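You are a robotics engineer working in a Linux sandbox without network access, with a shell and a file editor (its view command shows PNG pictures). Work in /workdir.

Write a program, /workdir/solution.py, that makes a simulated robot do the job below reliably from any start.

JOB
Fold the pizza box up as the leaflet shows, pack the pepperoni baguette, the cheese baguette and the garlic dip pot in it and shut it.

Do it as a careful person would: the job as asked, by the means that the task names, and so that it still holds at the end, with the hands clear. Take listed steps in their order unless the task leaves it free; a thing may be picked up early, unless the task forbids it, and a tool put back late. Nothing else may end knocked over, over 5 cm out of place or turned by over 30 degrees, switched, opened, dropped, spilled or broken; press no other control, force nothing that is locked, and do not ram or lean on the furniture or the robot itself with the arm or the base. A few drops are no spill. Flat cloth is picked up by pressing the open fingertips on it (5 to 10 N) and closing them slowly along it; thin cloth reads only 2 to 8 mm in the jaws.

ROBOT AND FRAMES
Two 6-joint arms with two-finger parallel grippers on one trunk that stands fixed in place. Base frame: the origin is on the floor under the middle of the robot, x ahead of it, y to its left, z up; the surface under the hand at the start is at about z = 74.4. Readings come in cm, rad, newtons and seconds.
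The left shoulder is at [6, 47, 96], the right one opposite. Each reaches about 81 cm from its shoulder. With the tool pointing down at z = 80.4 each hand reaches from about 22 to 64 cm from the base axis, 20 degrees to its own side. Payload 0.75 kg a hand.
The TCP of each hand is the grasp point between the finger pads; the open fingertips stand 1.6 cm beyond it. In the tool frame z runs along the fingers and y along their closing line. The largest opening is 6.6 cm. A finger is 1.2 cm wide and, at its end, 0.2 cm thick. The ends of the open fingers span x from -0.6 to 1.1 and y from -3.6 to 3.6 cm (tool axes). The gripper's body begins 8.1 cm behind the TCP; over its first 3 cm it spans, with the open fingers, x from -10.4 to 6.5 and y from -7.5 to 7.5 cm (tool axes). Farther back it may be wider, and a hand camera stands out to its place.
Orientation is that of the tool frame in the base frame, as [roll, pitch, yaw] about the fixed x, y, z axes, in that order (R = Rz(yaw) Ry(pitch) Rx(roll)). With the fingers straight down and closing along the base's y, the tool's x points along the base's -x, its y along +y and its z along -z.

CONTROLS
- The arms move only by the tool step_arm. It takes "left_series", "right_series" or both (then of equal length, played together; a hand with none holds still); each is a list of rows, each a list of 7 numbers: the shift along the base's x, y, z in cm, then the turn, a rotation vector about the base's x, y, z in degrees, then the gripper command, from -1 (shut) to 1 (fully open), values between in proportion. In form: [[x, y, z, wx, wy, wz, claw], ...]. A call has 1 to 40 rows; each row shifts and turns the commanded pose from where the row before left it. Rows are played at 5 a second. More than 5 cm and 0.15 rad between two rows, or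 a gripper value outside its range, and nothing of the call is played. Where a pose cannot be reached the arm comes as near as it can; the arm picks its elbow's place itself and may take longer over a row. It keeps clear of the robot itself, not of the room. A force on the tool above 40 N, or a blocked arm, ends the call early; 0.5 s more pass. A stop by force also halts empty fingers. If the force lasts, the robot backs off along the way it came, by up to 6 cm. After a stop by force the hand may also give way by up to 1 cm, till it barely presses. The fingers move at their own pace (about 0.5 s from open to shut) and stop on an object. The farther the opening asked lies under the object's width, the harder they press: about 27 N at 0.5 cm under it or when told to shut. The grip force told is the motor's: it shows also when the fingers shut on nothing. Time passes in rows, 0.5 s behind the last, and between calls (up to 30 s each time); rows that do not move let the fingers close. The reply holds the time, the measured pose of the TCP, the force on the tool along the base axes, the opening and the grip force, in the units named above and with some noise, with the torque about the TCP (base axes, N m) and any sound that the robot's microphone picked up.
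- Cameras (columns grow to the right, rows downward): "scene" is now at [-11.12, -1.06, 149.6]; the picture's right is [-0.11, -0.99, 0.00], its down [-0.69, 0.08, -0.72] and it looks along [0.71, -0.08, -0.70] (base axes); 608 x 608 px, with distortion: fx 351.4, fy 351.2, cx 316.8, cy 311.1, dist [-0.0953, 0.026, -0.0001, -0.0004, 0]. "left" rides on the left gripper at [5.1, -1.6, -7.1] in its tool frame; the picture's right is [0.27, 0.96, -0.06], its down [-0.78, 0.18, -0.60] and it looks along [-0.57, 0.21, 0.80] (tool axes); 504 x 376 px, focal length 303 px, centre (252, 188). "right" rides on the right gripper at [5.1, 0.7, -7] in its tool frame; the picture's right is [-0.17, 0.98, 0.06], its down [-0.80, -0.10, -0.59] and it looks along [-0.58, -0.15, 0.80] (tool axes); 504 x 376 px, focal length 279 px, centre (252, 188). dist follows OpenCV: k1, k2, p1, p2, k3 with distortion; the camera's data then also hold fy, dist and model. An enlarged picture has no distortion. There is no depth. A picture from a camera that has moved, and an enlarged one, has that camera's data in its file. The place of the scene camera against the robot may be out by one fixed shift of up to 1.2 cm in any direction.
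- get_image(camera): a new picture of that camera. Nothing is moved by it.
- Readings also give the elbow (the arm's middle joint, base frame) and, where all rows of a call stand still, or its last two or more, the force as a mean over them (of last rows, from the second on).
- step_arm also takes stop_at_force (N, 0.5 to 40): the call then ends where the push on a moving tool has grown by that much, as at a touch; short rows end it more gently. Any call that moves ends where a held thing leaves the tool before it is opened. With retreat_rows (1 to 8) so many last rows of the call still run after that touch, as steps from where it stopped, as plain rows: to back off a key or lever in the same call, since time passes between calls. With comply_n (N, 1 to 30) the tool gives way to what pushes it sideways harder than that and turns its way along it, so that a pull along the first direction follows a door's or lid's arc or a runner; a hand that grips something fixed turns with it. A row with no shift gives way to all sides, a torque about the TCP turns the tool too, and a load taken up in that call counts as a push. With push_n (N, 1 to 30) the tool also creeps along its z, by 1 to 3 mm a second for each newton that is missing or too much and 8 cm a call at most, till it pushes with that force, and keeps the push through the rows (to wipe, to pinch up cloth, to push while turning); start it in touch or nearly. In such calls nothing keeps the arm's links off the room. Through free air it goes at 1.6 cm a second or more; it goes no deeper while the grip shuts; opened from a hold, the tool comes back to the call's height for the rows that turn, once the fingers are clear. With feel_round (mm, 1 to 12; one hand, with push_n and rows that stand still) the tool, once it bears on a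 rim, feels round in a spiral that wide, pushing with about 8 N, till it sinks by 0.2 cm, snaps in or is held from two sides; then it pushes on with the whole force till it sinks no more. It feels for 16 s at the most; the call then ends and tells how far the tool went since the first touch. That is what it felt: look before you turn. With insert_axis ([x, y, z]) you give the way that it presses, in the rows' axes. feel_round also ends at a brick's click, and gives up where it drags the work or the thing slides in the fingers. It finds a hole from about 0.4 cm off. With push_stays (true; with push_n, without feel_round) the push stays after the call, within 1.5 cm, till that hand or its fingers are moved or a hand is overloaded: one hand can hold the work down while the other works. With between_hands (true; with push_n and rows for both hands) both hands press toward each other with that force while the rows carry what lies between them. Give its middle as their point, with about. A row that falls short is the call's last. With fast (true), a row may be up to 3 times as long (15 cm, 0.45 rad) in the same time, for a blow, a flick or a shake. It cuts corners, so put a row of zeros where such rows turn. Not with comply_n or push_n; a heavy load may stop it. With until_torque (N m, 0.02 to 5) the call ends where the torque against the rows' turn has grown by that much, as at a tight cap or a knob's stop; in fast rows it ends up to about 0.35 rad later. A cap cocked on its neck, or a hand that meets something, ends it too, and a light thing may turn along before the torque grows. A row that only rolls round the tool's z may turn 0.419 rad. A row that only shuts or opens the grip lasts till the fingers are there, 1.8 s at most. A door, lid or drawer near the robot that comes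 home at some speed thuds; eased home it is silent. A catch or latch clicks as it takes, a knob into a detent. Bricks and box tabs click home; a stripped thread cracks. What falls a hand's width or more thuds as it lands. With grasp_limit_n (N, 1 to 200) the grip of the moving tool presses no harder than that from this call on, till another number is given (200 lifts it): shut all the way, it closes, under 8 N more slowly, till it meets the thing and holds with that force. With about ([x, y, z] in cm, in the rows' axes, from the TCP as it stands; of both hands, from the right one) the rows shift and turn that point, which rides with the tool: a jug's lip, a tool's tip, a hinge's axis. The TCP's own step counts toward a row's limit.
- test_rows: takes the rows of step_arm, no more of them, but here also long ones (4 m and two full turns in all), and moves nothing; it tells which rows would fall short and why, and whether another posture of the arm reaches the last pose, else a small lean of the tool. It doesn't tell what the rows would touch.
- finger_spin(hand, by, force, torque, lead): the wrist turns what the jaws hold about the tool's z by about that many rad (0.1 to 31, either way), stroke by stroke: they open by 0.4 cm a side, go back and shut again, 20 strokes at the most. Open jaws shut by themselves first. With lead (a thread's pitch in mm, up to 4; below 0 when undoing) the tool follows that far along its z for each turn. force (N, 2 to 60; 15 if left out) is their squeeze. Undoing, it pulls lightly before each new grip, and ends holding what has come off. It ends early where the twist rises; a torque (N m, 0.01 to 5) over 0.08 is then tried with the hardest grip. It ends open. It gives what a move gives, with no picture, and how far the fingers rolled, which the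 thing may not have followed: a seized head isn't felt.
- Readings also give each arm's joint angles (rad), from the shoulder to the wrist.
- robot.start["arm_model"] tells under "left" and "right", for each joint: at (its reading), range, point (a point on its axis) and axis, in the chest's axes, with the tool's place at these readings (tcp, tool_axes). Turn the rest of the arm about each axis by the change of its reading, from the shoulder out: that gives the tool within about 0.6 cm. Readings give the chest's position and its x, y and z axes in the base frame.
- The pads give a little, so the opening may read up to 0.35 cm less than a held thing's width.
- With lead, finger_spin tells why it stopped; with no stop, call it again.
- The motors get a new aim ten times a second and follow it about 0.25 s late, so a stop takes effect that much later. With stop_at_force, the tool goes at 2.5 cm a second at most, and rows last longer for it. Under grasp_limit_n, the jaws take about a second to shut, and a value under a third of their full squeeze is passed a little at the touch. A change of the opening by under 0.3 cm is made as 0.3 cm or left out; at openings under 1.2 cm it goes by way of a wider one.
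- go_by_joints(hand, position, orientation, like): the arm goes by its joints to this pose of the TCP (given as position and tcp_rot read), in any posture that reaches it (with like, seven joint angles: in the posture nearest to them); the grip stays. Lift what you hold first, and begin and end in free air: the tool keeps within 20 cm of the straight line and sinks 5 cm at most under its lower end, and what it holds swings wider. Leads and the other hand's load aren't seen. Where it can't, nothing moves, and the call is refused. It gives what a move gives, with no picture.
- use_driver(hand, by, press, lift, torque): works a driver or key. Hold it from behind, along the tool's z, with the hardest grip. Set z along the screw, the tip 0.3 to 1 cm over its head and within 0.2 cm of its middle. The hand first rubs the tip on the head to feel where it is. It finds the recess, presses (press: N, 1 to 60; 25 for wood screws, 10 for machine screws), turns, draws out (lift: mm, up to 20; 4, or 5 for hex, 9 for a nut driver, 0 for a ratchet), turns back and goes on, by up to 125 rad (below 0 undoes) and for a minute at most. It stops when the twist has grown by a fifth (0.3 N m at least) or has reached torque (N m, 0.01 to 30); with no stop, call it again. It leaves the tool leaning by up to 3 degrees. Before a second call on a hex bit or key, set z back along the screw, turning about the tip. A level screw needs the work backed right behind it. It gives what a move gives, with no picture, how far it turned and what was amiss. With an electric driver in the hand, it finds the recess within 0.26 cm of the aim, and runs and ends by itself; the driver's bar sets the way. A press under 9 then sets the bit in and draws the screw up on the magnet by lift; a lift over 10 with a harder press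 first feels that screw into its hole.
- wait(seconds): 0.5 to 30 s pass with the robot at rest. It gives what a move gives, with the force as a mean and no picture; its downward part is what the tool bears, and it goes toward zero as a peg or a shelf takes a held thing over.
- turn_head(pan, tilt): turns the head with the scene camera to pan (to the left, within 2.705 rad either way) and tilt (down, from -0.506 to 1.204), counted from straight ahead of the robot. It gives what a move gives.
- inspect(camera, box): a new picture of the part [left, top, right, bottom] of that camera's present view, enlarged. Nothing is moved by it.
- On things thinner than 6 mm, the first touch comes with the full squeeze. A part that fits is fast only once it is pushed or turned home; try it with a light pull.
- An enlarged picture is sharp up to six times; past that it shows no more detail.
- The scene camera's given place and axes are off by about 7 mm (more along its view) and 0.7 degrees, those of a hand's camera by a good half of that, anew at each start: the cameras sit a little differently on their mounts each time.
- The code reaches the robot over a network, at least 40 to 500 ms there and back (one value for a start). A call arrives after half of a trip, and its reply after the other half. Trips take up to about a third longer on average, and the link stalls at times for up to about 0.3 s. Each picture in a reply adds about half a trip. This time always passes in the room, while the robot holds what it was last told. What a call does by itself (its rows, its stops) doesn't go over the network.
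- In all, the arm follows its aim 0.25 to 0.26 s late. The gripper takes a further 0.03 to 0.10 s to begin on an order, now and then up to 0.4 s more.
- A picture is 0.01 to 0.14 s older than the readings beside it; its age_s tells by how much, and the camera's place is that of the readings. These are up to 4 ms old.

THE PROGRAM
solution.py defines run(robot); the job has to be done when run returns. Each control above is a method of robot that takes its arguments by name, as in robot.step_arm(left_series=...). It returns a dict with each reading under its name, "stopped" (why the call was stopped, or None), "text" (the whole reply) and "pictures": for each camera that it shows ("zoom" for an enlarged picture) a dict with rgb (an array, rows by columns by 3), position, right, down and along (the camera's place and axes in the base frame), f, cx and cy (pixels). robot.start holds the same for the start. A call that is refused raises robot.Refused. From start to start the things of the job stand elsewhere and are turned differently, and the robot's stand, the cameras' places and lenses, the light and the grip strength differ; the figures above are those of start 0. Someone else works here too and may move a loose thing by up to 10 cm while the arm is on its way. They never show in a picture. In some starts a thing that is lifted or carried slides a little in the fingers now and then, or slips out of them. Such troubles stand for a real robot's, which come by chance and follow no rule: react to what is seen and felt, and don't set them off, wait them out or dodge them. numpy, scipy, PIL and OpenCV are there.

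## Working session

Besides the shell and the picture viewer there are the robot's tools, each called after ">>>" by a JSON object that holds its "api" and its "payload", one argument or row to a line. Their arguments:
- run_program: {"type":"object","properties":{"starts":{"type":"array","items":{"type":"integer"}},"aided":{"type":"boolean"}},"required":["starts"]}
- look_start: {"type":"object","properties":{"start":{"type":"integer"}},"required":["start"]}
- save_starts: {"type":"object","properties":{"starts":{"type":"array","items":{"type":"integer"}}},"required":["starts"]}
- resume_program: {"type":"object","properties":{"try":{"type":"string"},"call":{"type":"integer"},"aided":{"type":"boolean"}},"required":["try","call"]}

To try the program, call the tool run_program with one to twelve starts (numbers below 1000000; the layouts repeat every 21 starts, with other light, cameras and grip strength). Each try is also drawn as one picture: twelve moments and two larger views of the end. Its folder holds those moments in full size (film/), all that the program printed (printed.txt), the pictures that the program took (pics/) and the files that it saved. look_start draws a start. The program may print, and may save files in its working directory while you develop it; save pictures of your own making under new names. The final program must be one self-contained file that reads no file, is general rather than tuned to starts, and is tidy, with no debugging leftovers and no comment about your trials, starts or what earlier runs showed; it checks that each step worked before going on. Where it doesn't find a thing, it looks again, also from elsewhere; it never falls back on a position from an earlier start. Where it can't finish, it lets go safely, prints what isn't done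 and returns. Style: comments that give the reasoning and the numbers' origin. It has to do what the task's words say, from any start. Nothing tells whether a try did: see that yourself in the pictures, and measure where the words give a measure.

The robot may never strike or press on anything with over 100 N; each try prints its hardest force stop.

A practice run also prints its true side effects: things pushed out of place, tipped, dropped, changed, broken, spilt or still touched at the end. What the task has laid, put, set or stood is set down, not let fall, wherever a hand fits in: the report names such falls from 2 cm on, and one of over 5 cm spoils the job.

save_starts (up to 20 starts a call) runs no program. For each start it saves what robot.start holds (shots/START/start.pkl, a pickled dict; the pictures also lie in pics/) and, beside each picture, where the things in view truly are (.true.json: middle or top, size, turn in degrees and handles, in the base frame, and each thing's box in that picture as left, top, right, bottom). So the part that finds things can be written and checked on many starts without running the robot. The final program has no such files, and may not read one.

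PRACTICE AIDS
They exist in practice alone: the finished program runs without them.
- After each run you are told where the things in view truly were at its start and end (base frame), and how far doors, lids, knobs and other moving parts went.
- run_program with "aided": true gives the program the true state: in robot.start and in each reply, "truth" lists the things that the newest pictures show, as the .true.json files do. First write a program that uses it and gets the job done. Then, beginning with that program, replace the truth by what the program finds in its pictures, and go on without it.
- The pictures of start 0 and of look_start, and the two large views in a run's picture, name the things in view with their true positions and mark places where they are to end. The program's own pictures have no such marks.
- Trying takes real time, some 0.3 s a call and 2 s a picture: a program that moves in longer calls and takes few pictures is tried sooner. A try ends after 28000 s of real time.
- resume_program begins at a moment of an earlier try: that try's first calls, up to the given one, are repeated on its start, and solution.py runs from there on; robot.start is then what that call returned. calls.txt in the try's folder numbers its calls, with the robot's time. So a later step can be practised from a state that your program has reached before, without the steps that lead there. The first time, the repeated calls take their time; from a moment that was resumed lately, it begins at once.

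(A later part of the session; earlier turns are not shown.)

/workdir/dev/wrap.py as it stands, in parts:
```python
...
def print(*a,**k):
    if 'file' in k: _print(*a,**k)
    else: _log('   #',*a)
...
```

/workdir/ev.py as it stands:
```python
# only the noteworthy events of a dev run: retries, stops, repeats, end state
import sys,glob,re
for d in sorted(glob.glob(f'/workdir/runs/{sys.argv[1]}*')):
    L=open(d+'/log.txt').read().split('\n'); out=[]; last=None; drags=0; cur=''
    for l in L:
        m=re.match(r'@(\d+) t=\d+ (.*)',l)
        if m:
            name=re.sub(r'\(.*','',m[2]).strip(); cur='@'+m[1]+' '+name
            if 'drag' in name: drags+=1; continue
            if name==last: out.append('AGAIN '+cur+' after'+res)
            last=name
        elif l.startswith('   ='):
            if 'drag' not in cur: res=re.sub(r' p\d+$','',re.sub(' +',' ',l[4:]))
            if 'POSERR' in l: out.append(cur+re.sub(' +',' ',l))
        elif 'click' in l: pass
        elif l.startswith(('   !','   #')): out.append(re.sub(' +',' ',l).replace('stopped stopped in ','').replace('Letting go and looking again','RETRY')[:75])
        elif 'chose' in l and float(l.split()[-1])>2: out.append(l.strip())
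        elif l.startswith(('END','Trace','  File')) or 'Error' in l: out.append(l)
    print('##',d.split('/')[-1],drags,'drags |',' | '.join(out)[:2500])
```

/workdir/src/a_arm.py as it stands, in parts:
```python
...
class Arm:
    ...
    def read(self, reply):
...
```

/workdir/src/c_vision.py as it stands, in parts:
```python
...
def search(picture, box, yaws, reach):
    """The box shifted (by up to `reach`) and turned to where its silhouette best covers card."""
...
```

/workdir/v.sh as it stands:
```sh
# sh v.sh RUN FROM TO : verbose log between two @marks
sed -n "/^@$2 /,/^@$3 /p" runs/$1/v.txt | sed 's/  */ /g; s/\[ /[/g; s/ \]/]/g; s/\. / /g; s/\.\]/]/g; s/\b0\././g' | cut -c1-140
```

>>> {"api": "run_program", "payload": {
  "starts": [108,117,120,127,128,132],
  "aided": true
}}

```text
start 108: the program ran to its end; ended at 1422 s after 619 calls; force stops 4, the hardest at 40 N; side effects: none; picture: runs/072_start108/film.png
truly, at the start (base frame, cm): pizza box middle [35.0, -20.2, 74.5], turned 5.0 degrees; pepperoni baguette middle [37.1, -57.1, 75.7], turned -161.0 degrees; pizza box inside top [35.0, -20.1, 74.7], turned 5.0 degrees; cheese baguette middle [36.1, -48.8, 75.7], turned 3.0 degrees; garlic dip pot middle [36.5, 31.4, 75.7], turned -71.0 degrees; pizza box lid middle [32.9, 5.3, 74.5], turned to 0.0 degrees (shut 90.0, open 0.0); pizza box back wall middle [33.9, -7.2, 74.5], turned to -0.0 degrees (shut 90.0, open 0.0); pizza box left lid wing middle [21.3, 4.7, 74.5], turned to 0.0 degrees (shut 90.0, open 0.0); pizza box left back ear middle [21.4, -8.3, 74.5], turned to 0.0 degrees (shut 90.0, open 0.0); pizza box right lid wing middle [44.4, 6.6, 74.5], turned to 0.0 degrees (shut 90.0, open 0.0); pizza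 box lid flap middle [31.9, 17.4, 74.5], turned to 0.0 degrees (shut 90.0, open 0.0); pizza box right back ear middle [46.4, -6.2, 74.5], turned to 0.0 degrees (shut 90.0, open 0.0); pizza box left side middle [22.5, -21.3, 74.5], turned to 0.0 degrees (shut 90.0, open 0.0); pizza box inner wall middle [36.5, -38.7, 74.5], turned to 0.0 degrees (shut 90.0, open 0.0); pizza box wall top middle [36.3, -36.0, 74.5], turned to 0.0 degrees (shut 90.0, open 0.0); pizza box right side middle [47.5, -19.2, 74.5], turned to 0.0 degrees (shut 90.0, open 0.0)
truly, at the end (base frame, cm): pizza box middle [40.6, -11.2, 74.5], turned 5.0 degrees; pepperoni baguette middle [37.1, -57.1, 75.7], turned -161.0 degrees; pizza box inside top [40.6, -11.1, 74.7], turned 5.0 degrees; cheese baguette middle [36.1, -48.8, 75.7], turned 3.0 degrees; garlic dip pot middle [36.5, 31.4, 75.7], turned -71.0 degrees; baking tray middle [39.0, -53.1, 74.9], turned 3.0 degrees; pizza box inner wall middle [41.9, -24.9, 81.4], turned to 20.1 degrees (shut 90.0, open 0.0); pizza box lid flap middle [37.0, 26.3, 74.6], turned to 0.4 degrees (shut 90.0, open 0.0); pizza box wall top middle [41.9, -24.8, 78.7], turned to 17.4 degrees (shut 90.0, open 0.0); pizza box left front ear middle [33.8, -22.0, 77.5], turned to 94.0 degrees (shut 90.0, open 0.0); pizza box front wall middle [41.7, -23.3, 76.5], turned to 53.0 degrees (shut 90.0, open 0.0)
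truly, parts that move: pizza box lid turns from 90 (shut) to 0 (open) degrees: 0 at the start, -2.4 to 5.4 on the way, -2.4 at the end; pizza box back wall turns from 90 (shut) to 0 (open) degrees: -0 at the start, -0.1 to 19 on the way, 2 at the end; pizza box left lid wing turns from 90 (shut) to 0 (open) degrees: 0 at the start, 0 to 4.9 on the way, 1.2 at the end; pizza box left back ear turns from 90 (shut) to 0 (open) degrees: 0 at the start, -10.2 to 172 on the way, 93 at the end; pizza box right lid wing turns from 90 (shut) to 0 (open) degrees: 0 at the start, 0 to 1.4 on the way, 1.3 at the end; pizza box lid flap turns from 90 (shut) to 0 (open) degrees: 0 at the start, 0 to 0.5 on the way, 0.4 at the end; pizza box right back ear turns from 90 (shut) to 0 (open) degrees: 0 at the start, -2.9 to 172 on the way, 92.3 at the end; pizza box left side turns from 90 (shut) to 0 (open) degrees: 0 at the start, 0 to 139.4 on the way, 78.7 at the end

start 117: the program ran to its end; ended at 2064 s after 882 calls; force stops 0; side effects: none; picture: runs/072_start117/film.png
truly, at the start (base frame, cm): pizza box middle [47.2, -3.8, 74.8], turned 19.0 degrees; pepperoni baguette middle [67.8, -46.5, 75.9], turned -21.0 degrees; pizza box inside top [47.1, -3.7, 74.9], turned 19.0 degrees; cheese baguette middle [71.6, -35.5, 75.9], turned 156.0 degrees; garlic dip pot middle [38.3, 47.2, 75.9], turned -109.0 degrees; pizza box left side middle [35.3, -8.0, 74.8], turned to 0.0 degrees (shut 90.0, open 0.0); pizza box left front ear middle [39.8, -20.5, 74.8], turned to -0.0 degrees (shut 90.0, open 0.0); pizza box left back ear middle [31.0, 4.3, 74.8], turned to 0.0 degrees (shut 90.0, open 0.0); pizza box left lid wing middle [27.7, 16.8,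 74.8], turned to 0.0 degrees (shut 90.0, open 0.0); pizza box front wall middle [51.5, -16.2, 74.8], turned to -0.0 degrees (shut 90.0, open 0.0); pizza box back wall middle [42.9, 8.5, 74.8], turned to -0.0 degrees (shut 90.0, open 0.0); pizza box wall top middle [52.4, -18.8, 74.8], turned to 0.0 degrees (shut 90.0, open 0.0); pizza box inner wall middle [53.3, -21.3, 74.8], turned to 0.0 degrees (shut 90.0, open 0.0); pizza box lid middle [38.7, 20.3, 74.8], turned to 0.0 degrees (shut 90.0, open 0.0); pizza box lid flap middle [34.7, 31.8, 74.8], turned to 0.0 degrees (shut 90.0, open 0.0); pizza box right back ear middle [54.7, 12.6, 74.8], turned to 0.0 degrees (shut 90.0, open 0.0)
truly, at the end (base frame, cm): pizza box middle [43.0, -10.8, 74.8], turned 2.0 degrees; garlic dip pot middle [43.0, -4.8, 76.2], turned -110.0 degrees
truly, parts that move: pizza box left side turns from 90 (shut) to 0 (open) degrees: 0 at the start, 0 to 134.2 on the way, 89.7 at the end; pizza box left front ear turns from 90 (shut) to 0 (open) degrees: -0 at the start, -0.5 to 172 on the way, 89.6 at the end; pizza box left back ear turns from 90 (shut) to 0 (open) degrees: 0 at the start, -0.2 to 172 on the way, 91.2 at the end; pizza box left lid wing turns from 90 (shut) to 0 (open) degrees: 0 at the start, 0 to 165.2 on the way, 98.1 at the end; pizza box front wall turns from 90 (shut) to 0 (open) degrees: -0 at the start, -2.3 to 90.8 on the way, 89.4 at the end; pizza box back wall turns from 90 (shut) to 0 (open) degrees: -0 at the start, -2.8 to 90.7 on the way, 87.6 at the end; pizza box wall top turns from 90 (shut) to 0 (open) degrees: 0 at the start, 0 to 102 on the way, 84.7 at the end; pizza box inner wall turns from 90 (shut) to 0 (open) degrees: 0 at the start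, 0 to 109.2 on the way, 94.5 at the end

start 120: the program ran to its end; ended at 2389 s after 962 calls; force stops 0; side effects: none; picture: runs/072_start120/film.png
truly, at the start (base frame, cm): pizza box middle [48.6, -1.0, 73.4], turned 13.0 degrees; pepperoni baguette middle [50.9, -32.6, 74.6], turned 112.0 degrees; pizza box inside top [48.5, -0.8, 73.5], turned 13.0 degrees; cheese baguette middle [58.5, -40.2, 74.6], turned -139.0 degrees; garlic dip pot middle [64.2, 43.2, 74.4], turned -44.0 degrees; pizza box left front ear middle [39.5, -16.8, 73.4], turned to -0.0 degrees (shut 90.0, open 0.0); pizza box inner wall middle [52.9, -19.0, 73.4], turned to 0.0 degrees (shut 90.0, open 0.0); pizza box wall top middle [52.3, -16.4, 73.4], turned to 0.0 degrees (shut 90.0, open 0.0); pizza box front wall middle [51.6, -13.7, 73.4], turned to -0.0 degrees (shut 90.0, open 0.0); pizza box left back ear middle [33.4, 8.8, 73.4], turned to 0.0 degrees (shut 90.0, open 0.0); baking tray middle [54.6, -35.6, 73.7], turned 51.0 degrees; pizza box left lid wing middle [31.3, 21.6, 73.4], turned to 0.0 degrees (shut 90.0, open 0.0); pizza box back wall middle [45.5, 11.7, 73.4], turned to -0.0 degrees (shut 90.0, open 0.0); pizza box left side middle [36.4, -3.9, 73.4], turned to 0.0 degrees (shut 90.0, open 0.0); pizza box lid middle [42.6, 23.9, 73.4], turned to 0.0 degrees (shut 90.0, open 0.0); pizza box right front ear middle [63.9, -10.9, 73.4], turned to -0.0 degrees (shut 90.0, open 0.0)
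truly, at the end (base frame, cm): pizza box middle [42.5, -13.4, 73.4], turned -3.0 degrees; garlic dip pot middle [43.1, -7.4, 74.7], turned -70.0 degrees; baking tray middle [53.6, -37.8, 73.7], turned 60.0 degrees; pizza box wall top middle [42.0, -23.8, 78.2], turned to 88.3 degrees (shut 90.0, open 0.0); pizza box front wall middle [42.0, -24.1, 75.8], turned to 89.4 degrees (shut 90.0, open 0.0)
truly, parts that move: pizza box left front ear turns from 90 (shut) to 0 (open) degrees: -0 at the start, -4.6 to 172 on the way, 89.6 at the end; pizza box inner wall turns from 90 (shut) to 0 (open) degrees: 0 at the start, -0.1 to 109.1 on the way, 90.8 at the end; pizza box wall top turns from 90 (shut) to 0 (open) degrees: 0 at the start, 0 to 109.9 on the way, 88.3 at the end; pizza box front wall turns from 90 (shut) to 0 (open) degrees: -0 at the start, -1.4 to 90.9 on the way, 89.4 at the end; pizza box left back ear turns from 90 (shut) to 0 (open) degrees: 0 at the start, -4.6 to 172 on the way, 89.5 at the end; pizza box left lid wing turns from 90 (shut) to 0 (open) degrees: 0 at the start, 0 to 163.6 on the way, 95.6 at the end; pizza box back wall turns from 90 (shut) to 0 (open) degrees: -0 at the start, -3.8 to 90.7 on the way, 87.5 at the end; pizza box left side turns from 90 (shut) to 0 (open) degrees: 0 at the start, 0 to 136.7 on the way, 90.9 at the end

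start 127: the program ran to its end; ended at 2074 s after 768 calls; force stops 2, the hardest at 40 N; side effects: none; picture: runs/072_start127/film.png
truly, at the start (base frame, cm): pizza box middle [38.3, -14.1, 73.2], turned 24.0 degrees; pepperoni baguette middle [51.7, -44.0, 74.3], turned -9.0 degrees; pizza box inside top [38.2, -14.0, 73.4], turned 24.0 degrees; cheese baguette middle [50.6, -52.5, 74.3], turned -166.0 degrees; garlic dip pot middle [34.8, 40.7, 74.3], turned -45.0 degrees; pizza box back wall middle [32.9, -2.2, 73.2], turned to -0.0 degrees (shut 90.0, open 0.0); pizza box lid middle [27.7, 9.2, 73.2], turned to 0.0 degrees (shut 90.0, open 0.0); pizza box left back ear middle [21.5, -7.5, 73.2], turned to 0.0 degrees (shut 90.0, open 0.0); pizza box right back ear middle [44.3, 2.9, 73.2], turned to 0.0 degrees (shut 90.0, open 0.0); pizza box right lid wing middle [38.1, 14.3, 73.2], turned to 0.0 degrees (shut 90.0, open 0.0); pizza box left side middle [26.8, -19.4, 73.2], turned to 0.0 degrees (shut 90.0, open 0.0); pizza box lid flap middle [22.6, 20.2, 73.2], turned to 0.0 degrees (shut 90.0, open 0.0); pizza box right side middle [49.7, -8.9, 73.2], turned to 0.0 degrees (shut 90.0, open 0.0); pizza box inner wall middle [45.9, -31.0, 73.2], turned to 0.0 degrees (shut 90.0, open 0.0); pizza box wall top middle [44.8, -28.5, 73.2], turned to 0.0 degrees (shut 90.0, open 0.0); pizza box front wall middle [43.7, -26.0, 73.2], turned to -0.0 degrees (shut 90.0, open 0.0)
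truly, at the end (base frame, cm): pizza box middle [41.6, -11.3, 73.2], turned -1.0 degrees; garlic dip pot middle [41.7, -5.6, 74.6], turned -47.0 degrees; baking tray middle [51.8, -46.9, 73.6], turned 2.0 degrees; paper napkins middle [67.0, 62.4, 79.6], turned -72.0 degrees; pizza box wall top middle [41.3, -21.6, 78.1], turned to 83.6 degrees (shut 90.0, open 0.0)
truly, parts that move: pizza box back wall turns from 90 (shut) to 0 (open) degrees: -0 at the start, -0 to 90.7 on the way, 87.5 at the end; pizza box lid turns from 90 (shut) to 0 (open) degrees: 0 at the start, -2.3 to 93.7 on the way, 93.7 at the end; pizza box left back ear turns from 90 (shut) to 0 (open) degrees: 0 at the start, -11.1 to 172 on the way, 89.4 at the end; pizza box right back ear turns from 90 (shut) to 0 (open) degrees: 0 at the start, -5.9 to 172 on the way, 89.7 at the end; pizza box right lid wing turns from 90 (shut) to 0 (open) degrees: 0 at the start, 0 to 165.4 on the way, 97.4 at the end; pizza box left side turns from 90 (shut) to 0 (open) degrees: 0 at the start, 0 to 139.8 on the way, 89.8 at the end; pizza box lid flap turns from 90 (shut) to 0 (open) degrees: 0 at the start, 0 to 126.3 on the way, 86.1 at the end; pizza box right side turns from 90 (shut) to 0 (open) degrees: 0 at the start, -6.7 to 137.3 on the way, 91.4 at the end

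start 128: the program ran to its end; ended at 2151 s after 836 calls; force stops 1, the hardest at 40 N; side effects: none; picture: runs/072_start128/film.png
truly, at the start (base frame, cm): pizza box middle [42.3, -15.3, 74.6], turned 3.0 degrees; pepperoni baguette middle [29.9, -47.8, 75.7], turned 60.0 degrees; pizza box inside top [42.3, -15.2, 74.8], turned 3.0 degrees; cheese baguette middle [33.3, -55.1, 75.7], turned 27.0 degrees; garlic dip pot middle [49.1, 30.0, 75.7], turned 46.0 degrees; pizza box left front ear middle [30.4, -29.2, 74.6], turned to -0.0 degrees (shut 90.0, open 0.0); pizza box inner wall middle [43.2, -33.8, 74.6], turned to 0.0 degrees (shut 90.0, open 0.0); pizza box wall top middle [43.1, -31.1, 74.6], turned to -0.0 degrees (shut 90.0, open 0.0); pizza box front wall middle [42.9, -28.4, 74.6], turned to -0.0 degrees (shut 90.0, open 0.0); baking tray middle [31.5, -50.9, 74.9], turned -135.0 degrees; pizza box left side middle [29.7, -16.0, 74.6], turned to 0.0 degrees (shut 90.0, open 0.0); pizza box right front ear middle [55.5, -27.9, 74.6], turned to -0.0 degrees (shut 90.0, open 0.0); pizza box lid flap middle [40.4, 22.3, 74.6], turned to 0.0 degrees (shut 90.0, open 0.0); pizza box right side middle [54.8, -14.7, 74.6], turned to 0.0 degrees (shut 90.0, open 0.0); pizza box left back ear middle [29.1, -3.0, 74.6], turned to 0.0 degrees (shut 90.0, open 0.0); pizza box back wall middle [41.6, -2.3, 74.6], turned to -0.0 degrees (shut 90.0, open 0.0)
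truly, at the end (base frame, cm): pizza box middle [40.1, -11.4, 74.6], turned 0.0 degrees; garlic dip pot middle [40.0, -5.9, 76.0], turned 46.0 degrees; baking tray middle [31.5, -50.9, 74.9], turned -135.0 degrees; pizza box wall top middle [40.2, -21.7, 79.4], turned to 86.0 degrees (shut 90.0, open 0.0); pizza box front wall middle [40.2, -22.1, 77.0], turned to 89.4 degrees (shut 90.0, open 0.0)
truly, parts that move: pizza box left front ear turns from 90 (shut) to 0 (open) degrees: -0 at the start, -17.9 to 172 on the way, 89.6 at the end; pizza box inner wall turns from 90 (shut) to 0 (open) degrees: 0 at the start, 0 to 107.8 on the way, 93.1 at the end; pizza box wall top turns from 90 (shut) to 0 (open) degrees: -0 at the start, -0.1 to 105.9 on the way, 86 at the end; pizza box front wall turns from 90 (shut) to 0 (open) degrees: -0 at the start, -2.3 to 90.8 on the way, 89.4 at the end; pizza box left side turns from 90 (shut) to 0 (open) degrees: 0 at the start, 0 to 142.4 on the way, 90 at the end; pizza box right front ear turns from 90 (shut) to 0 (open) degrees: -0 at the start, -12.8 to 172 on the way, 89.6 at the end; pizza box lid flap turns from 90 (shut) to 0 (open) degrees: 0 at the start, 0 to 130.5 on the way, 85.8 at the end; pizza box right side turns from 90 (shut) to 0 (open) degrees: 0 at the start, -8.4 to 139.6 on the way, 91.3 at the end

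start 132: the program ran to its end; ended at 2159 s after 852 calls; force stops 1, the hardest at 40 N; side effects: none; picture: runs/072_start132/film.png
truly, at the start (base frame, cm): pizza box middle [49.4, -14.2, 74.5], turned 3.0 degrees; pepperoni baguette middle [47.4, -46.4, 75.7], turned 11.0 degrees; pizza box inside top [49.3, -14.0, 74.6], turned 3.0 degrees; cheese baguette middle [52.2, -53.0, 75.7], turned -159.0 degrees; garlic dip pot middle [53.8, 34.8, 75.5], turned -149.0 degrees; pizza box left back ear middle [36.1, -1.9, 74.5], turned to 0.0 degrees (shut 90.0, open 0.0); pizza box left lid wing middle [36.3, 11.1, 74.5], turned to 0.0 degrees (shut 90.0, open 0.0); pizza box left side middle [36.8, -14.9, 74.5], turned to 0.0 degrees (shut 90.0, open 0.0); pizza box left front ear middle [37.6, -28.1, 74.5], turned to -0.0 degrees (shut 90.0, open 0.0); pizza box back wall middle [48.6, -1.1, 74.5], turned to -0.0 degrees (shut 90.0, open 0.0); pizza box wall top middle [50.2, -30.0, 74.5], turned to 0.0 degrees (shut 90.0, open 0.0); pizza box inner wall middle [50.4, -32.7, 74.5], turned to 0.0 degrees (shut 90.0, open 0.0); pizza box front wall middle [50.1, -27.3, 74.5], turned to -0.0 degrees (shut 90.0, open 0.0); pizza box lid middle [47.9, 11.4, 74.5], turned to 0.0 degrees (shut 90.0, open 0.0); baking tray middle [48.4, -49.8, 74.8], turned -153.0 degrees; pizza box lid flap middle [47.2, 23.5, 74.5], turned to 0.0 degrees (shut 90.0, open 0.0)
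truly, at the end (base frame, cm): pizza box middle [41.4, -7.9, 74.5], turned 4.0 degrees; garlic dip pot middle [41.4, -2.0, 75.8], turned -149.0 degrees; baking tray middle [48.4, -49.7, 74.8], turned -153.0 degrees
truly, parts that move: pizza box left back ear turns from 90 (shut) to 0 (open) degrees: 0 at the start, -5.8 to 172 on the way, 89.4 at the end; pizza box left lid wing turns from 90 (shut) to 0 (open) degrees: 0 at the start, -0.1 to 156.3 on the way, 91.4 at the end; pizza box left side turns from 90 (shut) to 0 (open) degrees: 0 at the start, 0 to 137.2 on the way, 90 at the end; pizza box left front ear turns from 90 (shut) to 0 (open) degrees: -0 at the start, -5.8 to 172 on the way, 89.6 at the end; pizza box back wall turns from 90 (shut) to 0 (open) degrees: -0 at the start, -1.3 to 90.6 on the way, 87.5 at the end; pizza box wall top turns from 90 (shut) to 0 (open) degrees: 0 at the start, 0 to 102.4 on the way, 84.6 at the end; pizza box inner wall turns from 90 (shut) to 0 (open) degrees: 0 at the start, 0 to 108.3 on the way, 94.5 at the end; pizza box front wall turns from 90 (shut) to 0 (open) degrees: -0 at the start, -1.4 to 91.3 on the way, 89.4 at the end
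```

```bash
cd /workdir; python3 ev.py 072 | cut -c1-1500; python3 lg.py 072_start108 | sed 's/drag_box [-0-9.,]* /D/g' | tail -4 | cut -c1-1200
```

```text
## 072_start108 10 drags |  ! 501 roll_front_over row 4 (right hand): the held thing left the tool; th |  ! 510 roll_front_over row 3 (right hand): the force on the tool passed its | AGAIN @540 roll_front_over after [ 41.4 -13.1] -1 fw=35(53) top=59(16) in=-1(18) |  ! 552 roll_front_over row 2 (right hand): the force on the tool passed its |  # RETRY: the right hand does not get to its place. |  ! 555 fold_front row 3 (right hand): the held thing left the tool; the com | AGAIN @578 roll_front_over after [ 40.4 -11. ] 4 fw=35(53) top=59(17) in=-1(20) |  ! 590 roll_front_over row 2 (right hand): the force on the tool passed its |  # RETRY: the right hand does not get to its place. |  ! 593 fold_front row 3 (right hand): the held thing left the tool; the com | AGAIN @599 roll_front_over after [ 40.5 -12. ] 5 fw=36(53) top=59(17) in=-0(20) |  ! 611 roll_front_over row 2 (right hand): the force on the tool passed its |  # RETRY: the right hand does not get to its place. |  ! 614 fold_front row 3 (right hand): the held thing left the tool; the com |  # Stopped: the front wall stays at 36 degrees. Not done: rolling the front | END 619 t=1422 sL=79 sR=78 feL=94 feR=94 beL=93 beR=92 fw=53 top=17 in=20 bw=2 lid=-2 wL=1 wR=1 flap=0
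## 072_start117 7 drags | AGAIN @148 raise_ear after [ 43.4 -10.3] 4 feR=6(7) | AGAIN @630 fold_wing -1 after [ 44. -13.9] 2 bw=0(-0) wL=88(89) |  # The box is folded, packed and shut. | END 882 t=2064 sL=90 sR=91 feL=90 feR=90 beL=91 beR=92 fw=89 top=85 in=94 bw=88 lid=94 wL=98 wR=93 flap=86
## 072_start120 12 drags | AGAIN @727 fold_wing -1 after [ 43.5 -12. ] -3 bw=0(-0) wL=62(52) |  # RETRY: the garlic dip pot is no longer where it was seen. | AGAIN @877 put_in garlic dip pot after [ 43.7 -12.4] -4 |  # The box is folded, packed and shut. | END 962 t=2388 sL=91 sR=91 feL=90 feR=90 beL=90 beR=90 fw=89 top=88 in=91 bw=88 lid=94 wL=96 wR=96 flap=85
## 072_start127 5 drags |  ! 25 calibrate_arm left hand row 27 (row 27: the arm would meet the robot' |  ! 396 roll_front_over row 2 (right hand): the force on the tool passed its |  ! 406 roll_front_over row 4 (right hand): the force on the tool passed its | AGAIN @541 fold_wing -1 after [ 44. -16.4] 2 bw=0(1) wL=86(87) |  # The box is folded, packed and shut. | END 768 t=2073 sL=90 sR=91 feL=90 feR=90 beL=89 beR=90 fw=89 top=84 in=96 bw=88 lid=94 wL=98 wR=97 flap=86
## 072_start128 7 drags |  ! 388 roll_front_over row 4 (right hand): the held thing left the tool; th |  ! 394 roll_front_over row 4 (right hand): the force on the tool passed its | AGAIN @546 fold_wing -1 after [ 45.5 -22.1] -2 bw=0(-0) wL=88(88) |  # The box is folded, packed and shut. | END 836 t=2150 sL=90 sR=91 feL=90 feR=90 beL=89 beR=90 fw=89 top=86 in=93 bw=88 lid=94 wL=99 wR=101 flap=86
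## 072_start132 9 drags |  ! 416 roll_front_over row 4 (right hand): the force on the tool passed its |  # The box is folded, packed and shut. | END 852 t=2158 sL=90 sR=91 feL=90 feR=90 beL=89 beR=90 fw=89 top=85 in=94 bw=88 lid=94 wL=91 wR=101 flap=86
  food 36,32:4.4/0.40 39,62:5.4/0.05 36,-48:5.2/0.42 37,-56:5.5/0.95 81,29:6.8/0.77 =(35,-20,5) cal l 7 0.95 = cal r 7 0.81 
  @59 raise_ear = feR=12(13) @78 D=(41,-17,1) @98 D=(42,-13,1) @116 c_near_side = sL=25(24) feR=26(26) @142 f_side -1 = sL=84(83) @163 flatten_ear = feR=8(8) @174 D=(41,-13,3) @192 D= @209 D= @226 c_far_side = sR=22(23) @246 f_side 1 = sR=81(81) 
  @268 f_ear -1 -1 = sL=78(80) feL=96(94) @291 f_ear 1 -1 = sR=74(74) feR=96(94) @314 f_ear -1 1 = sL=82(83) beL=96(93) @338 f_ear 1 1 = sR=77(75) beR=84(93) @361 stand_side_up 1 = sR=83(81) beR=84(93) 
  @378 D=(40,-15,3) @395 D=(41,-10,-13) @415 c_front_wall =(40,-10,-14) fw=11(12) @435 c_top_strip = fw=16(18) top=64(61) @459 D=(41,-13,0) @478 roll_front_over !501 STOP-r-held !510 STOP-r-force = fw=35(53) top=59(16) in=-1(18) @523 D=(40,-13,3) fw=31(42) top=56(17) in=-4(20) @540 roll_front_over !552 STOP-r-force # RETRY right hand does not get to its place. !555 STOP-r-held =(40,-11,4) fw=35(53) top=59(17) in=-1(20) @561 D=(41,-13,5) fw=35(51) @578 roll_front_over !590 STOP-r-force # RETRY right hand does not get to its place. !593 STOP-r-held =(40,-12,5) fw=36(53) top=59(17) in=-0(20) @599 roll_front_over !611 STOP-r-force # RETRY right hand does not get to its place. !614 STOP-r-held =(40,-10,6) fw=36(53) top=60(17) in=-0(20) # Stopped: the front wall stays at 36 degrees Not done: rolling the front wall over, folding the lid's wings and flap, packing, shutting the box. END 619 t=1422 sL=79 sR=78 feL=94 feR=94 beL=93 beR=92 fw=53 top=17 in=20 bw=2 lid=-2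 wL=1 wR=1 flap=0
```

```bash
cd /workdir && sed -n '/^def crease_front_wall/,/^def on_lid/p' src/e_fold.py; sed -n '/^def tip_up/,/^def /p' src/e_fold.py
```

```text
def crease_front_wall(rig):
    rig.hold(rig.front, 0, -12.4, (30, 38), width=0)
    pinch_side(rig, rig.rear, NEAR, 1, (38, 32), z=3)
    tip_up(rig, rig.rear, rig.front, (0, -WALL_Y), -Y, 35, follow=0.5)


def crease_top_strip(rig):
    """Pinch the hovering front across its two upper creases and twist, which breaks the lower of them.

    Pushing alone would only bend the front wall over the ears.
    """
    arm = rig.front
    rig.hold(rig.rear, 0, 3, (45,), push=(0, -3, -16))

    def astride(wall, strip, r=-STRIP - 0.45, width=1.3):
        return Spot(on_front(wall, strip, 0, r), jaws_y(90 - wall - strip), width)

    first, under = (Spot((0, y, z), jaws_y(35), 6, -1) for y, z in ((-22.3, 1.5), (-20, 0.8)))
    twist = [astride(*folds)._replace(push=-2 * Z, shut=True) for folds in ((42, 30), (38, 60), (25, 100))]
    rig.choose(arm, lambda: [first, astride(42, 0), twist[-1]])
    rig.approach(arm, first)
    rig.settle(arm, under, 0.4)
    rig.go(arm, *(Spot(on_front(wall, 0, 0, r), jaws_y(40), 4, -1) for wall, r in ((15, 3.7), (30, 3.3), (40, 3))),
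           astride(42, 0, 2), step=0.6)
    rig.pinch(arm, astride(42, 0))
    for spot in twist:
        rig.go(arm, spot, step=0.4)
    rig.wait(30)
    rig.go(arm, astride(22, 58)._replace(shut=True), step=0.7)
    rig.withdraw(arm, width=3, back=7, up=0)


def roll_front_over(rig):
    """One finger stands the front wall up; the other rolls the inner wall over the ears, till its tabs click."""
    arm, clicks = rig.front, rig.clicks
    rig.hold(rig.rear, 0, 3, (45,), push=(0, -3, -16))

    def backing(wall, push=0.0):
        return Spot(on_front(wall, 0, 0, -1.5, off=0.2), jaws_y(50), OPEN, -1, push * rising(-Y, wall + 90))

    def spanning(strip, inner):
        point, (_, y, z) = on_front(89, strip, inner, 3.7, off=0.2), backing(89).point
        return between((0, y - 0.05, min(z, point[2])), point, push=(0, 2.5 * (5 < inner < 40), -2))

    first, wall = Spot((0, -22, 6), jaws_y(50), OPEN, -1), rig.fold("front wall")
    rig.choose(arm, lambda: [first, backing(15), spanning(90, 72)])
    rig.approach(arm, first)
    rig.go(arm, first._replace(point=(0, -16, 1.3)))
    rig.settle(arm, backing(wall - 5), 0.4)
    rig.go(arm, *(backing(angle, push=5) for angle in np.linspace(wall, 80, 8)), step=0.6)
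    rig.settle(arm, backing(89)._replace(width=4.9), 0.2)
    for folds in ((68, 0), (85, 3), (92, 15), (92, 30), (92, 45), (92, 60), (90, 72)):
        # The ears prop the inner wall for a while; when they give, the robot may take that for a lost grip and stop.
        spot = spanning(*folds)
        for _ in range(3):
            beyond = folds[1] > 20 and arm.pose()[0][2] < rig.pose(spot, arm.flip)[0][2]
            if beyond or rig.go(arm, spot, step=0.3, rows=4) and rig.miss(arm, spot) < 1:
                break
    # The tabs scrape on the base. Rocking the shut hand lifts them on to their slots, and presses them in.
    for z, lean, push in 4 * ((1.3, 5, 0), (1.2, 10, 0), (1.05, 0, 6), (1.0, -6, 9)):
        rig.go(arm, Spot((0, -10.35, z), jaws_y(lean), 0, push=-push * Z), rows=4)
        if rig.clicks >= clicks + 2:
            break
    rig.withdraw(arm, width=3, up=8)


def fold_front(rig):
    rig.until("front wall", 7, crease_front_wall, {"front wall": range(0, 30)})
    rig.until("top strip", 40, crease_top_strip, {"front wall": range(0, 48, 4), "top strip": range(0, 88, 8)})
    # Unless the tabs hold it, the front wall springs back to about 50 degrees.
    rig.until("front wall", 82, roll_front_over,
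              {"front wall": range(18, 91, 9), "top strip": (60, 81), "inner wall": (0, 20, 40, 60, 98)})
    rig.expect({"top strip": 82, "inner wall": 97, "near side": 89, "far side": 89})


def on_lid(wall, lid, r, off=0.0):
def tip_up(rig, lifter, presser, crease, outward, degrees, follow):
    """Tip the pinched box up about the crease of the pressed panel; the hand turns by a share of that."""
    held, pivot, axis = rig.spot(lifter), on_card(crease, outward), np.cross(Z, outward)

    def arc(first, last, count):
        return [held._replace(point=pivot + turn(axis, angle) @ (held.point - pivot),
                              attitude=turn(axis, follow * angle) @ held.attitude)
                for angle in np.linspace(first, last, count + 1)[1:]]

    if rig.go(lifter, *arc(0, degrees, 13)):
        rig.wait(4)
    reached = min(range(degrees + 1), key=lambda angle: rig.miss(lifter, *arc(0, angle, 1)))
    # The presser leaves half way down, or it would flatten the new crease again.
    rig.go(lifter, *arc(reached, reached / 2, 5))
    rig.withdraw(presser, up=9)
    rig.go(lifter, *arc(reached / 2, 0.5, 6))
    rig.withdraw(lifter, width=4, back=6, up=2)


def pinch_side(rig, arm, s, y, leans, z=2.0, flips=(1, -1)):
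```

```bash
cd /workdir && sh v.sh 072_start108 478 523 | sed 's/roll_front_o r //'; echo; grep -n "roll_front_over$" runs/072_start1{17,28}/log.txt | cut -c1-70; n=$(grep -A9 "roll_front_over$" runs/072_start117/log.txt | grep -o "^@[0-9]*" | tr -d @ | head -2 | tr '\n' ' '); sh v.sh 072_start117 $n | sed 's/roll_front_o r //' | head -30
```

```text
@478 t=1156 roll_front_over
 chose roll_front_over l [45, 0] 1 strain .1
 481 roll_front_o l [0 3 2] e [-.1 .1 0] F [-9 11 5] w4.0 x=413 y=-140 yaw=0
 482 roll_front_o l [0 3 .6] e [.1 -.1 .2] F [-1 4 14] w4.0
 press l [.11 2.88 .75]
 chose roll_front_over r [] 1 strain .0
 485 [0 -22 6] e [.1 0 0] F [-6 0 4] w6.6
 486 [0 -16 1.3] e [-.2 0 -.1] F [-8 -1 5] w6.6
 487 [0 -14.6 .7] e [.1 -0 -0] F [-8 -1 5] w6.6
 488 [0 -11.5 4] e [.1 .4 .2] F [1 -5 -11] w6.6 fw=85
 489 [0 -10.9 4.1] e [.2 -.7 -.1] F [-9 -2 4] w5.0 fw=78
 490 [0 -10.9 4.1] e [.2 -.4 -.1] F [3 -4 0] w5.0 fw=82
 491 [0 -10.9 4.1] e [0 -.1 0] F [11 -1 -9] w5.0 feR=96 fw=88
 492 [0 -11 4.1] e [-.1 .1 -0] F [1 -1 -6] w5.0 feL=98 feR=102 fw=90 top=64 in=4
 493 [0 -11 4.1] e [-.1 .2 -.1] F [-7 -6 5] w4.9 sL=88 sR=87 feR=106 top=80 in=9
 494 [0 -11 4.1] e [-.1 .3 .3] F [-9 -11 8] w4.6 sL=90 sR=91 top=86 in=15
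 495 [0 -11 3.2] e [-.1 .5 .9] F [-3 -4 25] w4.5 in=18
 496 [0 -11 3.2] e [-.3 -.1 -1.3] F [-3 -3 4] w4.4 sL=84 sR=82 feL=89 feR=92 fw=82 top=61 in=21
 497 [0 -11 1.8] e [-.4 -.1 0] F [5 6 -2] w4.2 fw=74 top=54 in=38
 498 [0 -11 1.5] e [-.3 -.5 -0] F [-7 -2 15] w4.2 fw=65 top=62
 499 [0 -10.4 1.3] e [.1 .3 .4] F [0 1 3] w4.2 fw=63 top=58 y=-138
 500 [0 -10.4 1.2] e [.3 -.4 .1] F [1 -2 3] w4.2 fw=50 top=65 in=40 x=415 yaw=2
 ! 501 roll_front_over stopped stopped in row 4 (right hand): the held thing left the tool; the commanded pose is no
 502 [0 -10.4 1] e [.6 -.4 .3] F [1 3 16] w0.2 feR=90 fw=86 top=-6 in=7 lid=-2 x=419 y=-140 yaw=0
 503 [0 -10.4 1] e [.6 -.3 .4] F [-9 -7 28] w0.2 feL=106 feR=101 fw=92 in=10
 504 [0 -10.4 1.3] e [.6 -.4 0] F [13 2 1] w0.2 feL=94 feR=94 fw=84 top=-11
 505 [0 -10.4 1.2] e [.6 -.5 .2] F [15 0 1] w0.2 fw=79
 506 [0 -10.4 1] e [.6 -.3 .3] F [-3 -11 26] w0.2 fw=89 top=-9
 507 [0 -10.4 1] e [.6 -.3 .4] F [-2 -14 33] w0.2 sL=82 sR=80 feL=120 feR=114 fw=93 top=-7 in=12
 508 [0 -10.4 1.3] e [.2 -.4 .1] F [20 -3 10] w0.2 feL=94 feR=94 fw=85 top=-11 x=417
 509 [0 -10.4 1.2] e [.2 -.5 .2] F [13 -9 13] w0.2 fw=80
 ! 510 roll_front_over stopped stopped in row 3 (right hand): the force on the tool passed its limit at 40 N (the re
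 511 [0 -10.4 1] e [.3 -.4 .3] F [7 3 0] w0.2 fw=83
 512 [0 -10.4 1] e [.3 -.2 .4] F [-11 -8 24] w0.2 feL=113 feR=109 fw=93 top=-8
 513 [0 -10.4 1.3] e [.3 -.3 0] F [12 4 0] w0.2 feL=94 feR=94 fw=84 top=-10
 514 [0 -10.4 1.2] e [.3 -.4 .1] F [10 0 0] w0.2 fw=80
 515 [0 -10.4 1] e [.3 -.2 .3] F [-12 -13 25] w0.2 fw=90
 516 [0 -10.4 1] e [.3 -.2 .4] F [-11 -15 33] w0.2 sL=80 feL=117 feR=114 fw=94 top=-8
 = [41.4 -13.1] -1 fw=35(53) top=59(16) in=-1(18) p565
@523 t=1233 drag_box 40.5,-13,4

runs/072_start117/log.txt:50:@475 t=1187 roll_front_over
runs/072_start128/log.txt:40:@369 t=1022 roll_front_over
@475 t=1187 roll_front_over
 chose roll_front_over l [45, 0] 1 strain .0
 478 roll_front_o l [0 3 2] e [0 .1 -.1] F [-8 7 5] w4.0 fw=18 top=60
 479 roll_front_o l [0 3 .6] e [.1 -0 .2] F [-5 6 16] w4.0
 press l [.08 2.97 .79]
 chose roll_front_over r [] 1 strain .0
 482 [0 -22 6] e [0 -.1 .1] F [-7 -2 4] w6.6
 483 [0 -16 1.3] e [0 .1 -.1] F [-7 -3 5] w6.6
 484 [0 -14.6 .7] e [0 -0 0] F [-8 -2 5] w6.6
 485 [0 -11.5 4] e [.1 .3 .2] F [2 -4 -9] w6.6 fw=81
 486 [0 -10.9 4.1] e [.1 -.6 -.3] F [0 -1 4] w5.0 fw=76 top=65
 487 [0 -10.9 4.1] e [.2 -.4 -.3] F [0 -4 -5] w5.0 fw=79 top=62
 488 [0 -10.9 4.1] e [.1 -.1 0] F [1 -3 -9] w5.0 feL=94 fw=85 top=59
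 489 [0 -11 4.1] e [0 .1 .1] F [2 -1 -5] w5.0 feL=100 fw=87 top=66
 490 [0 -11 4.1] e [-0 .2 .1] F [-6 -6 4] w5.0 sL=86 sR=88 feL=107 feR=96 fw=90 top=80 in=6
 491 [0 -11 4.1] e [-.1 .4 .2] F [-8 -12 9] w4.6 sL=92 sR=89 feL=109 top=86 in=14
 492 [0 -11 3.2] e [-.1 .6 1.1] F [-8 -9 20] w4.6 in=16
 493 [0 -11 3.2] e [-0 .5 .9] F [-4 -3 29] w4.5 feL=106 feR=97 top=84 in=21
 494 [0 -11 3.2] e [-.7 -.3 -2.3] F [0 2 3] w4.2 sL=89 feL=90 feR=90 fw=88 top=93 in=48 y=-50
 495 [0 -10.4 1.3] e [-.8 -0 -.6] F [13 15 -9] w0.9 fw=90 top=71 in=109
 496 [0 -10.4 1.2] e [-.8 .1 -.4] F [10 14 -8] w1.1
 497 [0 -10.4 1] e [-.3 -0 -.3] F [-16 -7 1] w0.8 top=74 in=106
 ! 498 roll_front_over heard click, click
 498 [0 -10.4 1] e [-.1 0 -.3] F [-17 -8 4] w0.9 top=80 in=101 x=430
 = [42.3 -3.4] 2 sL=80(89) fw=90(90) top=81(80) in=20(99) p551
@504 STEP fold_lid_edges
```

```bash
cd /workdir && cat > dev/roll.py <<'E'
import glob,re,sys
for d in sorted(sum((glob.glob(f'/workdir/runs/{r}*/v.txt') for r in sys.argv[1:]),[])):
    L=open(d).read().split('\n'); A={}; on=False
    for l in L:
        if re.match(r'@\d+ t=',l):
            if on: print(d.split('/')[-2][:3],d.split('/')[-2][9:],at,'sides/ears',s0,'earmax',em,'Fmax',fm,'stops',st,'before shut',pre,'w',ws[:4],'n',len(ws))
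            on='roll_front_over' in l; ws=[]; fm=0; em=[0,0]; st=0; pre=None; s0=[A.get(k) for k in('sL','sR','feL','feR')]; at=l.split()[0]
        if on and 'force on' in l: st+=1
        m=re.search(r'roll_front_o r \[(.*?)\] e \[(.*?)\] F \[(.*?)\] w([\d.]+)',l)
        if m and on:
            p=[float(x) for x in m[1].split()]
            if abs(p[1]+10.4)<.06:
                if not ws: pre=[A.get(k) for k in('fw','top','in')]
                ws.append(float(m[4]))
            else: fm=max(fm,int(m[3].split()[2]))
        if l.startswith('   ='): A.update({k:int(v) for k,v in re.findall(r'(\w+)=-?\d+\((-?\d+)\)',l)})
        else: A.update({k:int(v) for k,v in re.findall(r'(\w+)=(-?\d+)\b',l)})
        if on and not ws: em=[max(em[0],A.get('feL',0)),max(em[1],A.get('feR',0))]
E
python3 dev/roll.py 059 060 063 066 069 070 072 | sed 's/, /,/g'; sed -n '/^def stand_side_up/,/^def on_front/p' src/e_fold.py; grep -n "def on_front" -A4 src/e_fold.py
```

```text
059 14 @338 sides/ears [81,82,93,93] earmax [108,104] Fmax 15 stops 1 before shut None w [] n 0
059 2 @352 sides/ears [80,83,94,94] earmax [110,99] Fmax 28 stops 2 before shut [88,97,61] w [2.0,1.7,1.8,1.7] n 7
060 106 @355 sides/ears [79,83,94,92] earmax [114,104] Fmax 30 stops 2 before shut [89,90,58] w [2.2,1.7,1.5,1.4] n 8
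060 109 @371 sides/ears [83,82,93,92] earmax [100,98] Fmax 9 stops 0 before shut [89,99,61] w [1.2,1.1,0.8] n 3
060 110 @376 sides/ears [82,80,93,91] earmax [104,108] Fmax 28 stops 1 before shut [89,97,58] w [0.9,1.1,0.8,0.9] n 8
063 110 @324 sides/ears [84,82,92,92] earmax [98,99] Fmax 12 stops 0 before shut [91,97,60] w [1.5,1.2,1.2,0.9] n 4
063 111 @424 sides/ears [84,84,93,92] earmax [98,98] Fmax 10 stops 1 before shut [91,99,59] w [2.0,1.7,1.7,0.8] n 8
063 113 @324 sides/ears [85,83,91,92] earmax [97,97] Fmax 10 stops 1 before shut [90,97,62] w [2.1,2.0,2.1,1.9] n 7
063 115 @386 sides/ears [84,81,94,92] earmax [99,105] Fmax 22 stops 1 before shut [91,98,61] w [1.5,1.1,0.9,0.9] n 4
063 116 @322 sides/ears [84,83,92,92] earmax [100,100] Fmax 14 stops 1 before shut [90,99,58] w [1.6,1.2,0.8,0.9] n 7
066 111 @440 sides/ears [84,85,94,94] earmax [99,98] Fmax 11 stops 1 before shut [91,99,58] w [2.1,1.8,1.8,1.2] n 7
066 114 @437 sides/ears [81,80,92,91] earmax [106,106] Fmax 24 stops 0 before shut [88,97,48] w [1.0,1.1,0.8,0.9] n 4
066 116 @507 sides/ears [81,87,93,92] earmax [107,95] Fmax 29 stops 1 before shut [90,98,52] w [0.9,1.1,0.8,0.9] n 7
066 121 @367 sides/ears [82,85,95,92] earmax [99,95] Fmax 14 stops 1 before shut [91,98,56] w [1.5,1.1,0.8,0.9] n 4
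066 122 @391 sides/ears [83,84,93,92] earmax [99,98] Fmax 15 stops 1 before shut [90,99,57] w [2.0,1.8,1.9,1.9] n 11
069 137 @457 sides/ears [84,81,94,92] earmax [99,105] Fmax 22 stops 0 before shut [91,98,57] w [1.3,1.1,0.8] n 3
069 139 @421 sides/ears [84,81,92,94] earmax [98,106] Fmax 24 stops 1 before shut [88,98,62] w [1.4,1.3,1.3,0.9] n 11
070 105 @405 sides/ears [83,84,93,93] earmax [98,98] Fmax 12 stops 2 before shut [90,99,58] w [2.1,1.7,1.8,1.3] n 11
070 108 @439 sides/ears [84,87,93,93] earmax [99,96] Fmax 13 stops 0 before shut [91,99,59] w [1.6,1.1,1.1,0.9] n 4
070 112 @417 sides/ears [82,82,93,92] earmax [99,104] Fmax 21 stops 0 before shut [90,98,48] w [2.2,1.8,1.9,2.0] n 7
070 144 @429 sides/ears [84,84,92,92] earmax [98,98] Fmax 15 stops 1 before shut [90,98,58] w [2.1,2.1,2.1,2.0] n 7
070 145 @401 sides/ears [80,87,93,92] earmax [108,98] Fmax 33 stops 1 before shut [88,97,51] w [1.0,1.1,0.9,0.9] n 7
070 146 @388 sides/ears [84,80,94,93] earmax [99,107] Fmax 30 stops 0 before shut [89,98,61] w [0.9,1.1,0.8] n 3
072 108 @478 sides/ears [84,81,94,94] earmax [98,106] Fmax 25 stops 1 before shut [65,62,38] w [4.2,4.2,0.2,0.2] n 16
072 108 @540 sides/ears [80,80,94,94] earmax [94,94] Fmax 25 stops 1 before shut None w [] n 0
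072 108 @578 sides/ears [80,80,94,94] earmax [101,101] Fmax 24 stops 1 before shut None w [] n 0
072 117 @475 sides/ears [80,86,92,92] earmax [109,97] Fmax 29 stops 0 before shut [88,93,48] w [0.9,1.1,0.8,0.9] n 4
072 120 @533 sides/ears [82,84,93,94] earmax [105,100] Fmax 21 stops 0 before shut [91,98,46] w [1.5,1.1,0.8] n 3
072 127 @372 sides/ears [84,82,93,93] earmax [98,99] Fmax 12 stops 2 before shut [91,99,58] w [2.0,2.0,2.0,1.9] n 16
072 128 @369 sides/ears [85,84,93,92] earmax [98,98] Fmax 13 stops 1 before shut [90,99,58] w [2.1,2.0,2.1,2.0] n 8
072 132 @393 sides/ears [82,81,92,93] earmax [100,105] Fmax 19 stops 1 before shut [90,98,60] w [2.1,2.0,2.1,2.0] n 9
def stand_side_up(rig, s):
    """Bring a side that has sagged back to upright."""
    rig.hold(rig.rear, 0, 4, (40, 45))
    pinch_side(rig, rig.front, s, -4, (25, 33, 41), z=3)
    rig.go(rig.front, rig.spot(rig.front)._replace(point=on_card((s * SIDE_X, -4), s * X, (102, 3))), rows=4)


def fold_ears(rig):
    for (end, which), s in product(((-1, "front"), (1, "back")), (NEAR, FAR)):
        ear, side = f"{WHICH[s]} {which} ear", f"{WHICH[s]} side"
        rig.until(ear, 76, partial(fold_ear, s=s, end=end, name=ear), {ear: range(0, 116, 4), side: range(66, 98, 4)})
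    for s, which in WHICH.items():
        if rig.fold(f"{which} side") < 82:
            rig.perform(partial(stand_side_up, s=s), {f"{which} side": range(66, 98, 2)})


def on_front(wall, strip, inner, r, off=0.0):
218:def on_front(wall, strip, inner, r, off=0.0):
219-    """The point r along the inner wall, at these folds of the front wall, its top strip and the inner wall."""
220-    return on_card((0, -WALL_Y), -Y, (wall, WALL), (strip, STRIP), (inner, r), off=off)
221-
222-
```

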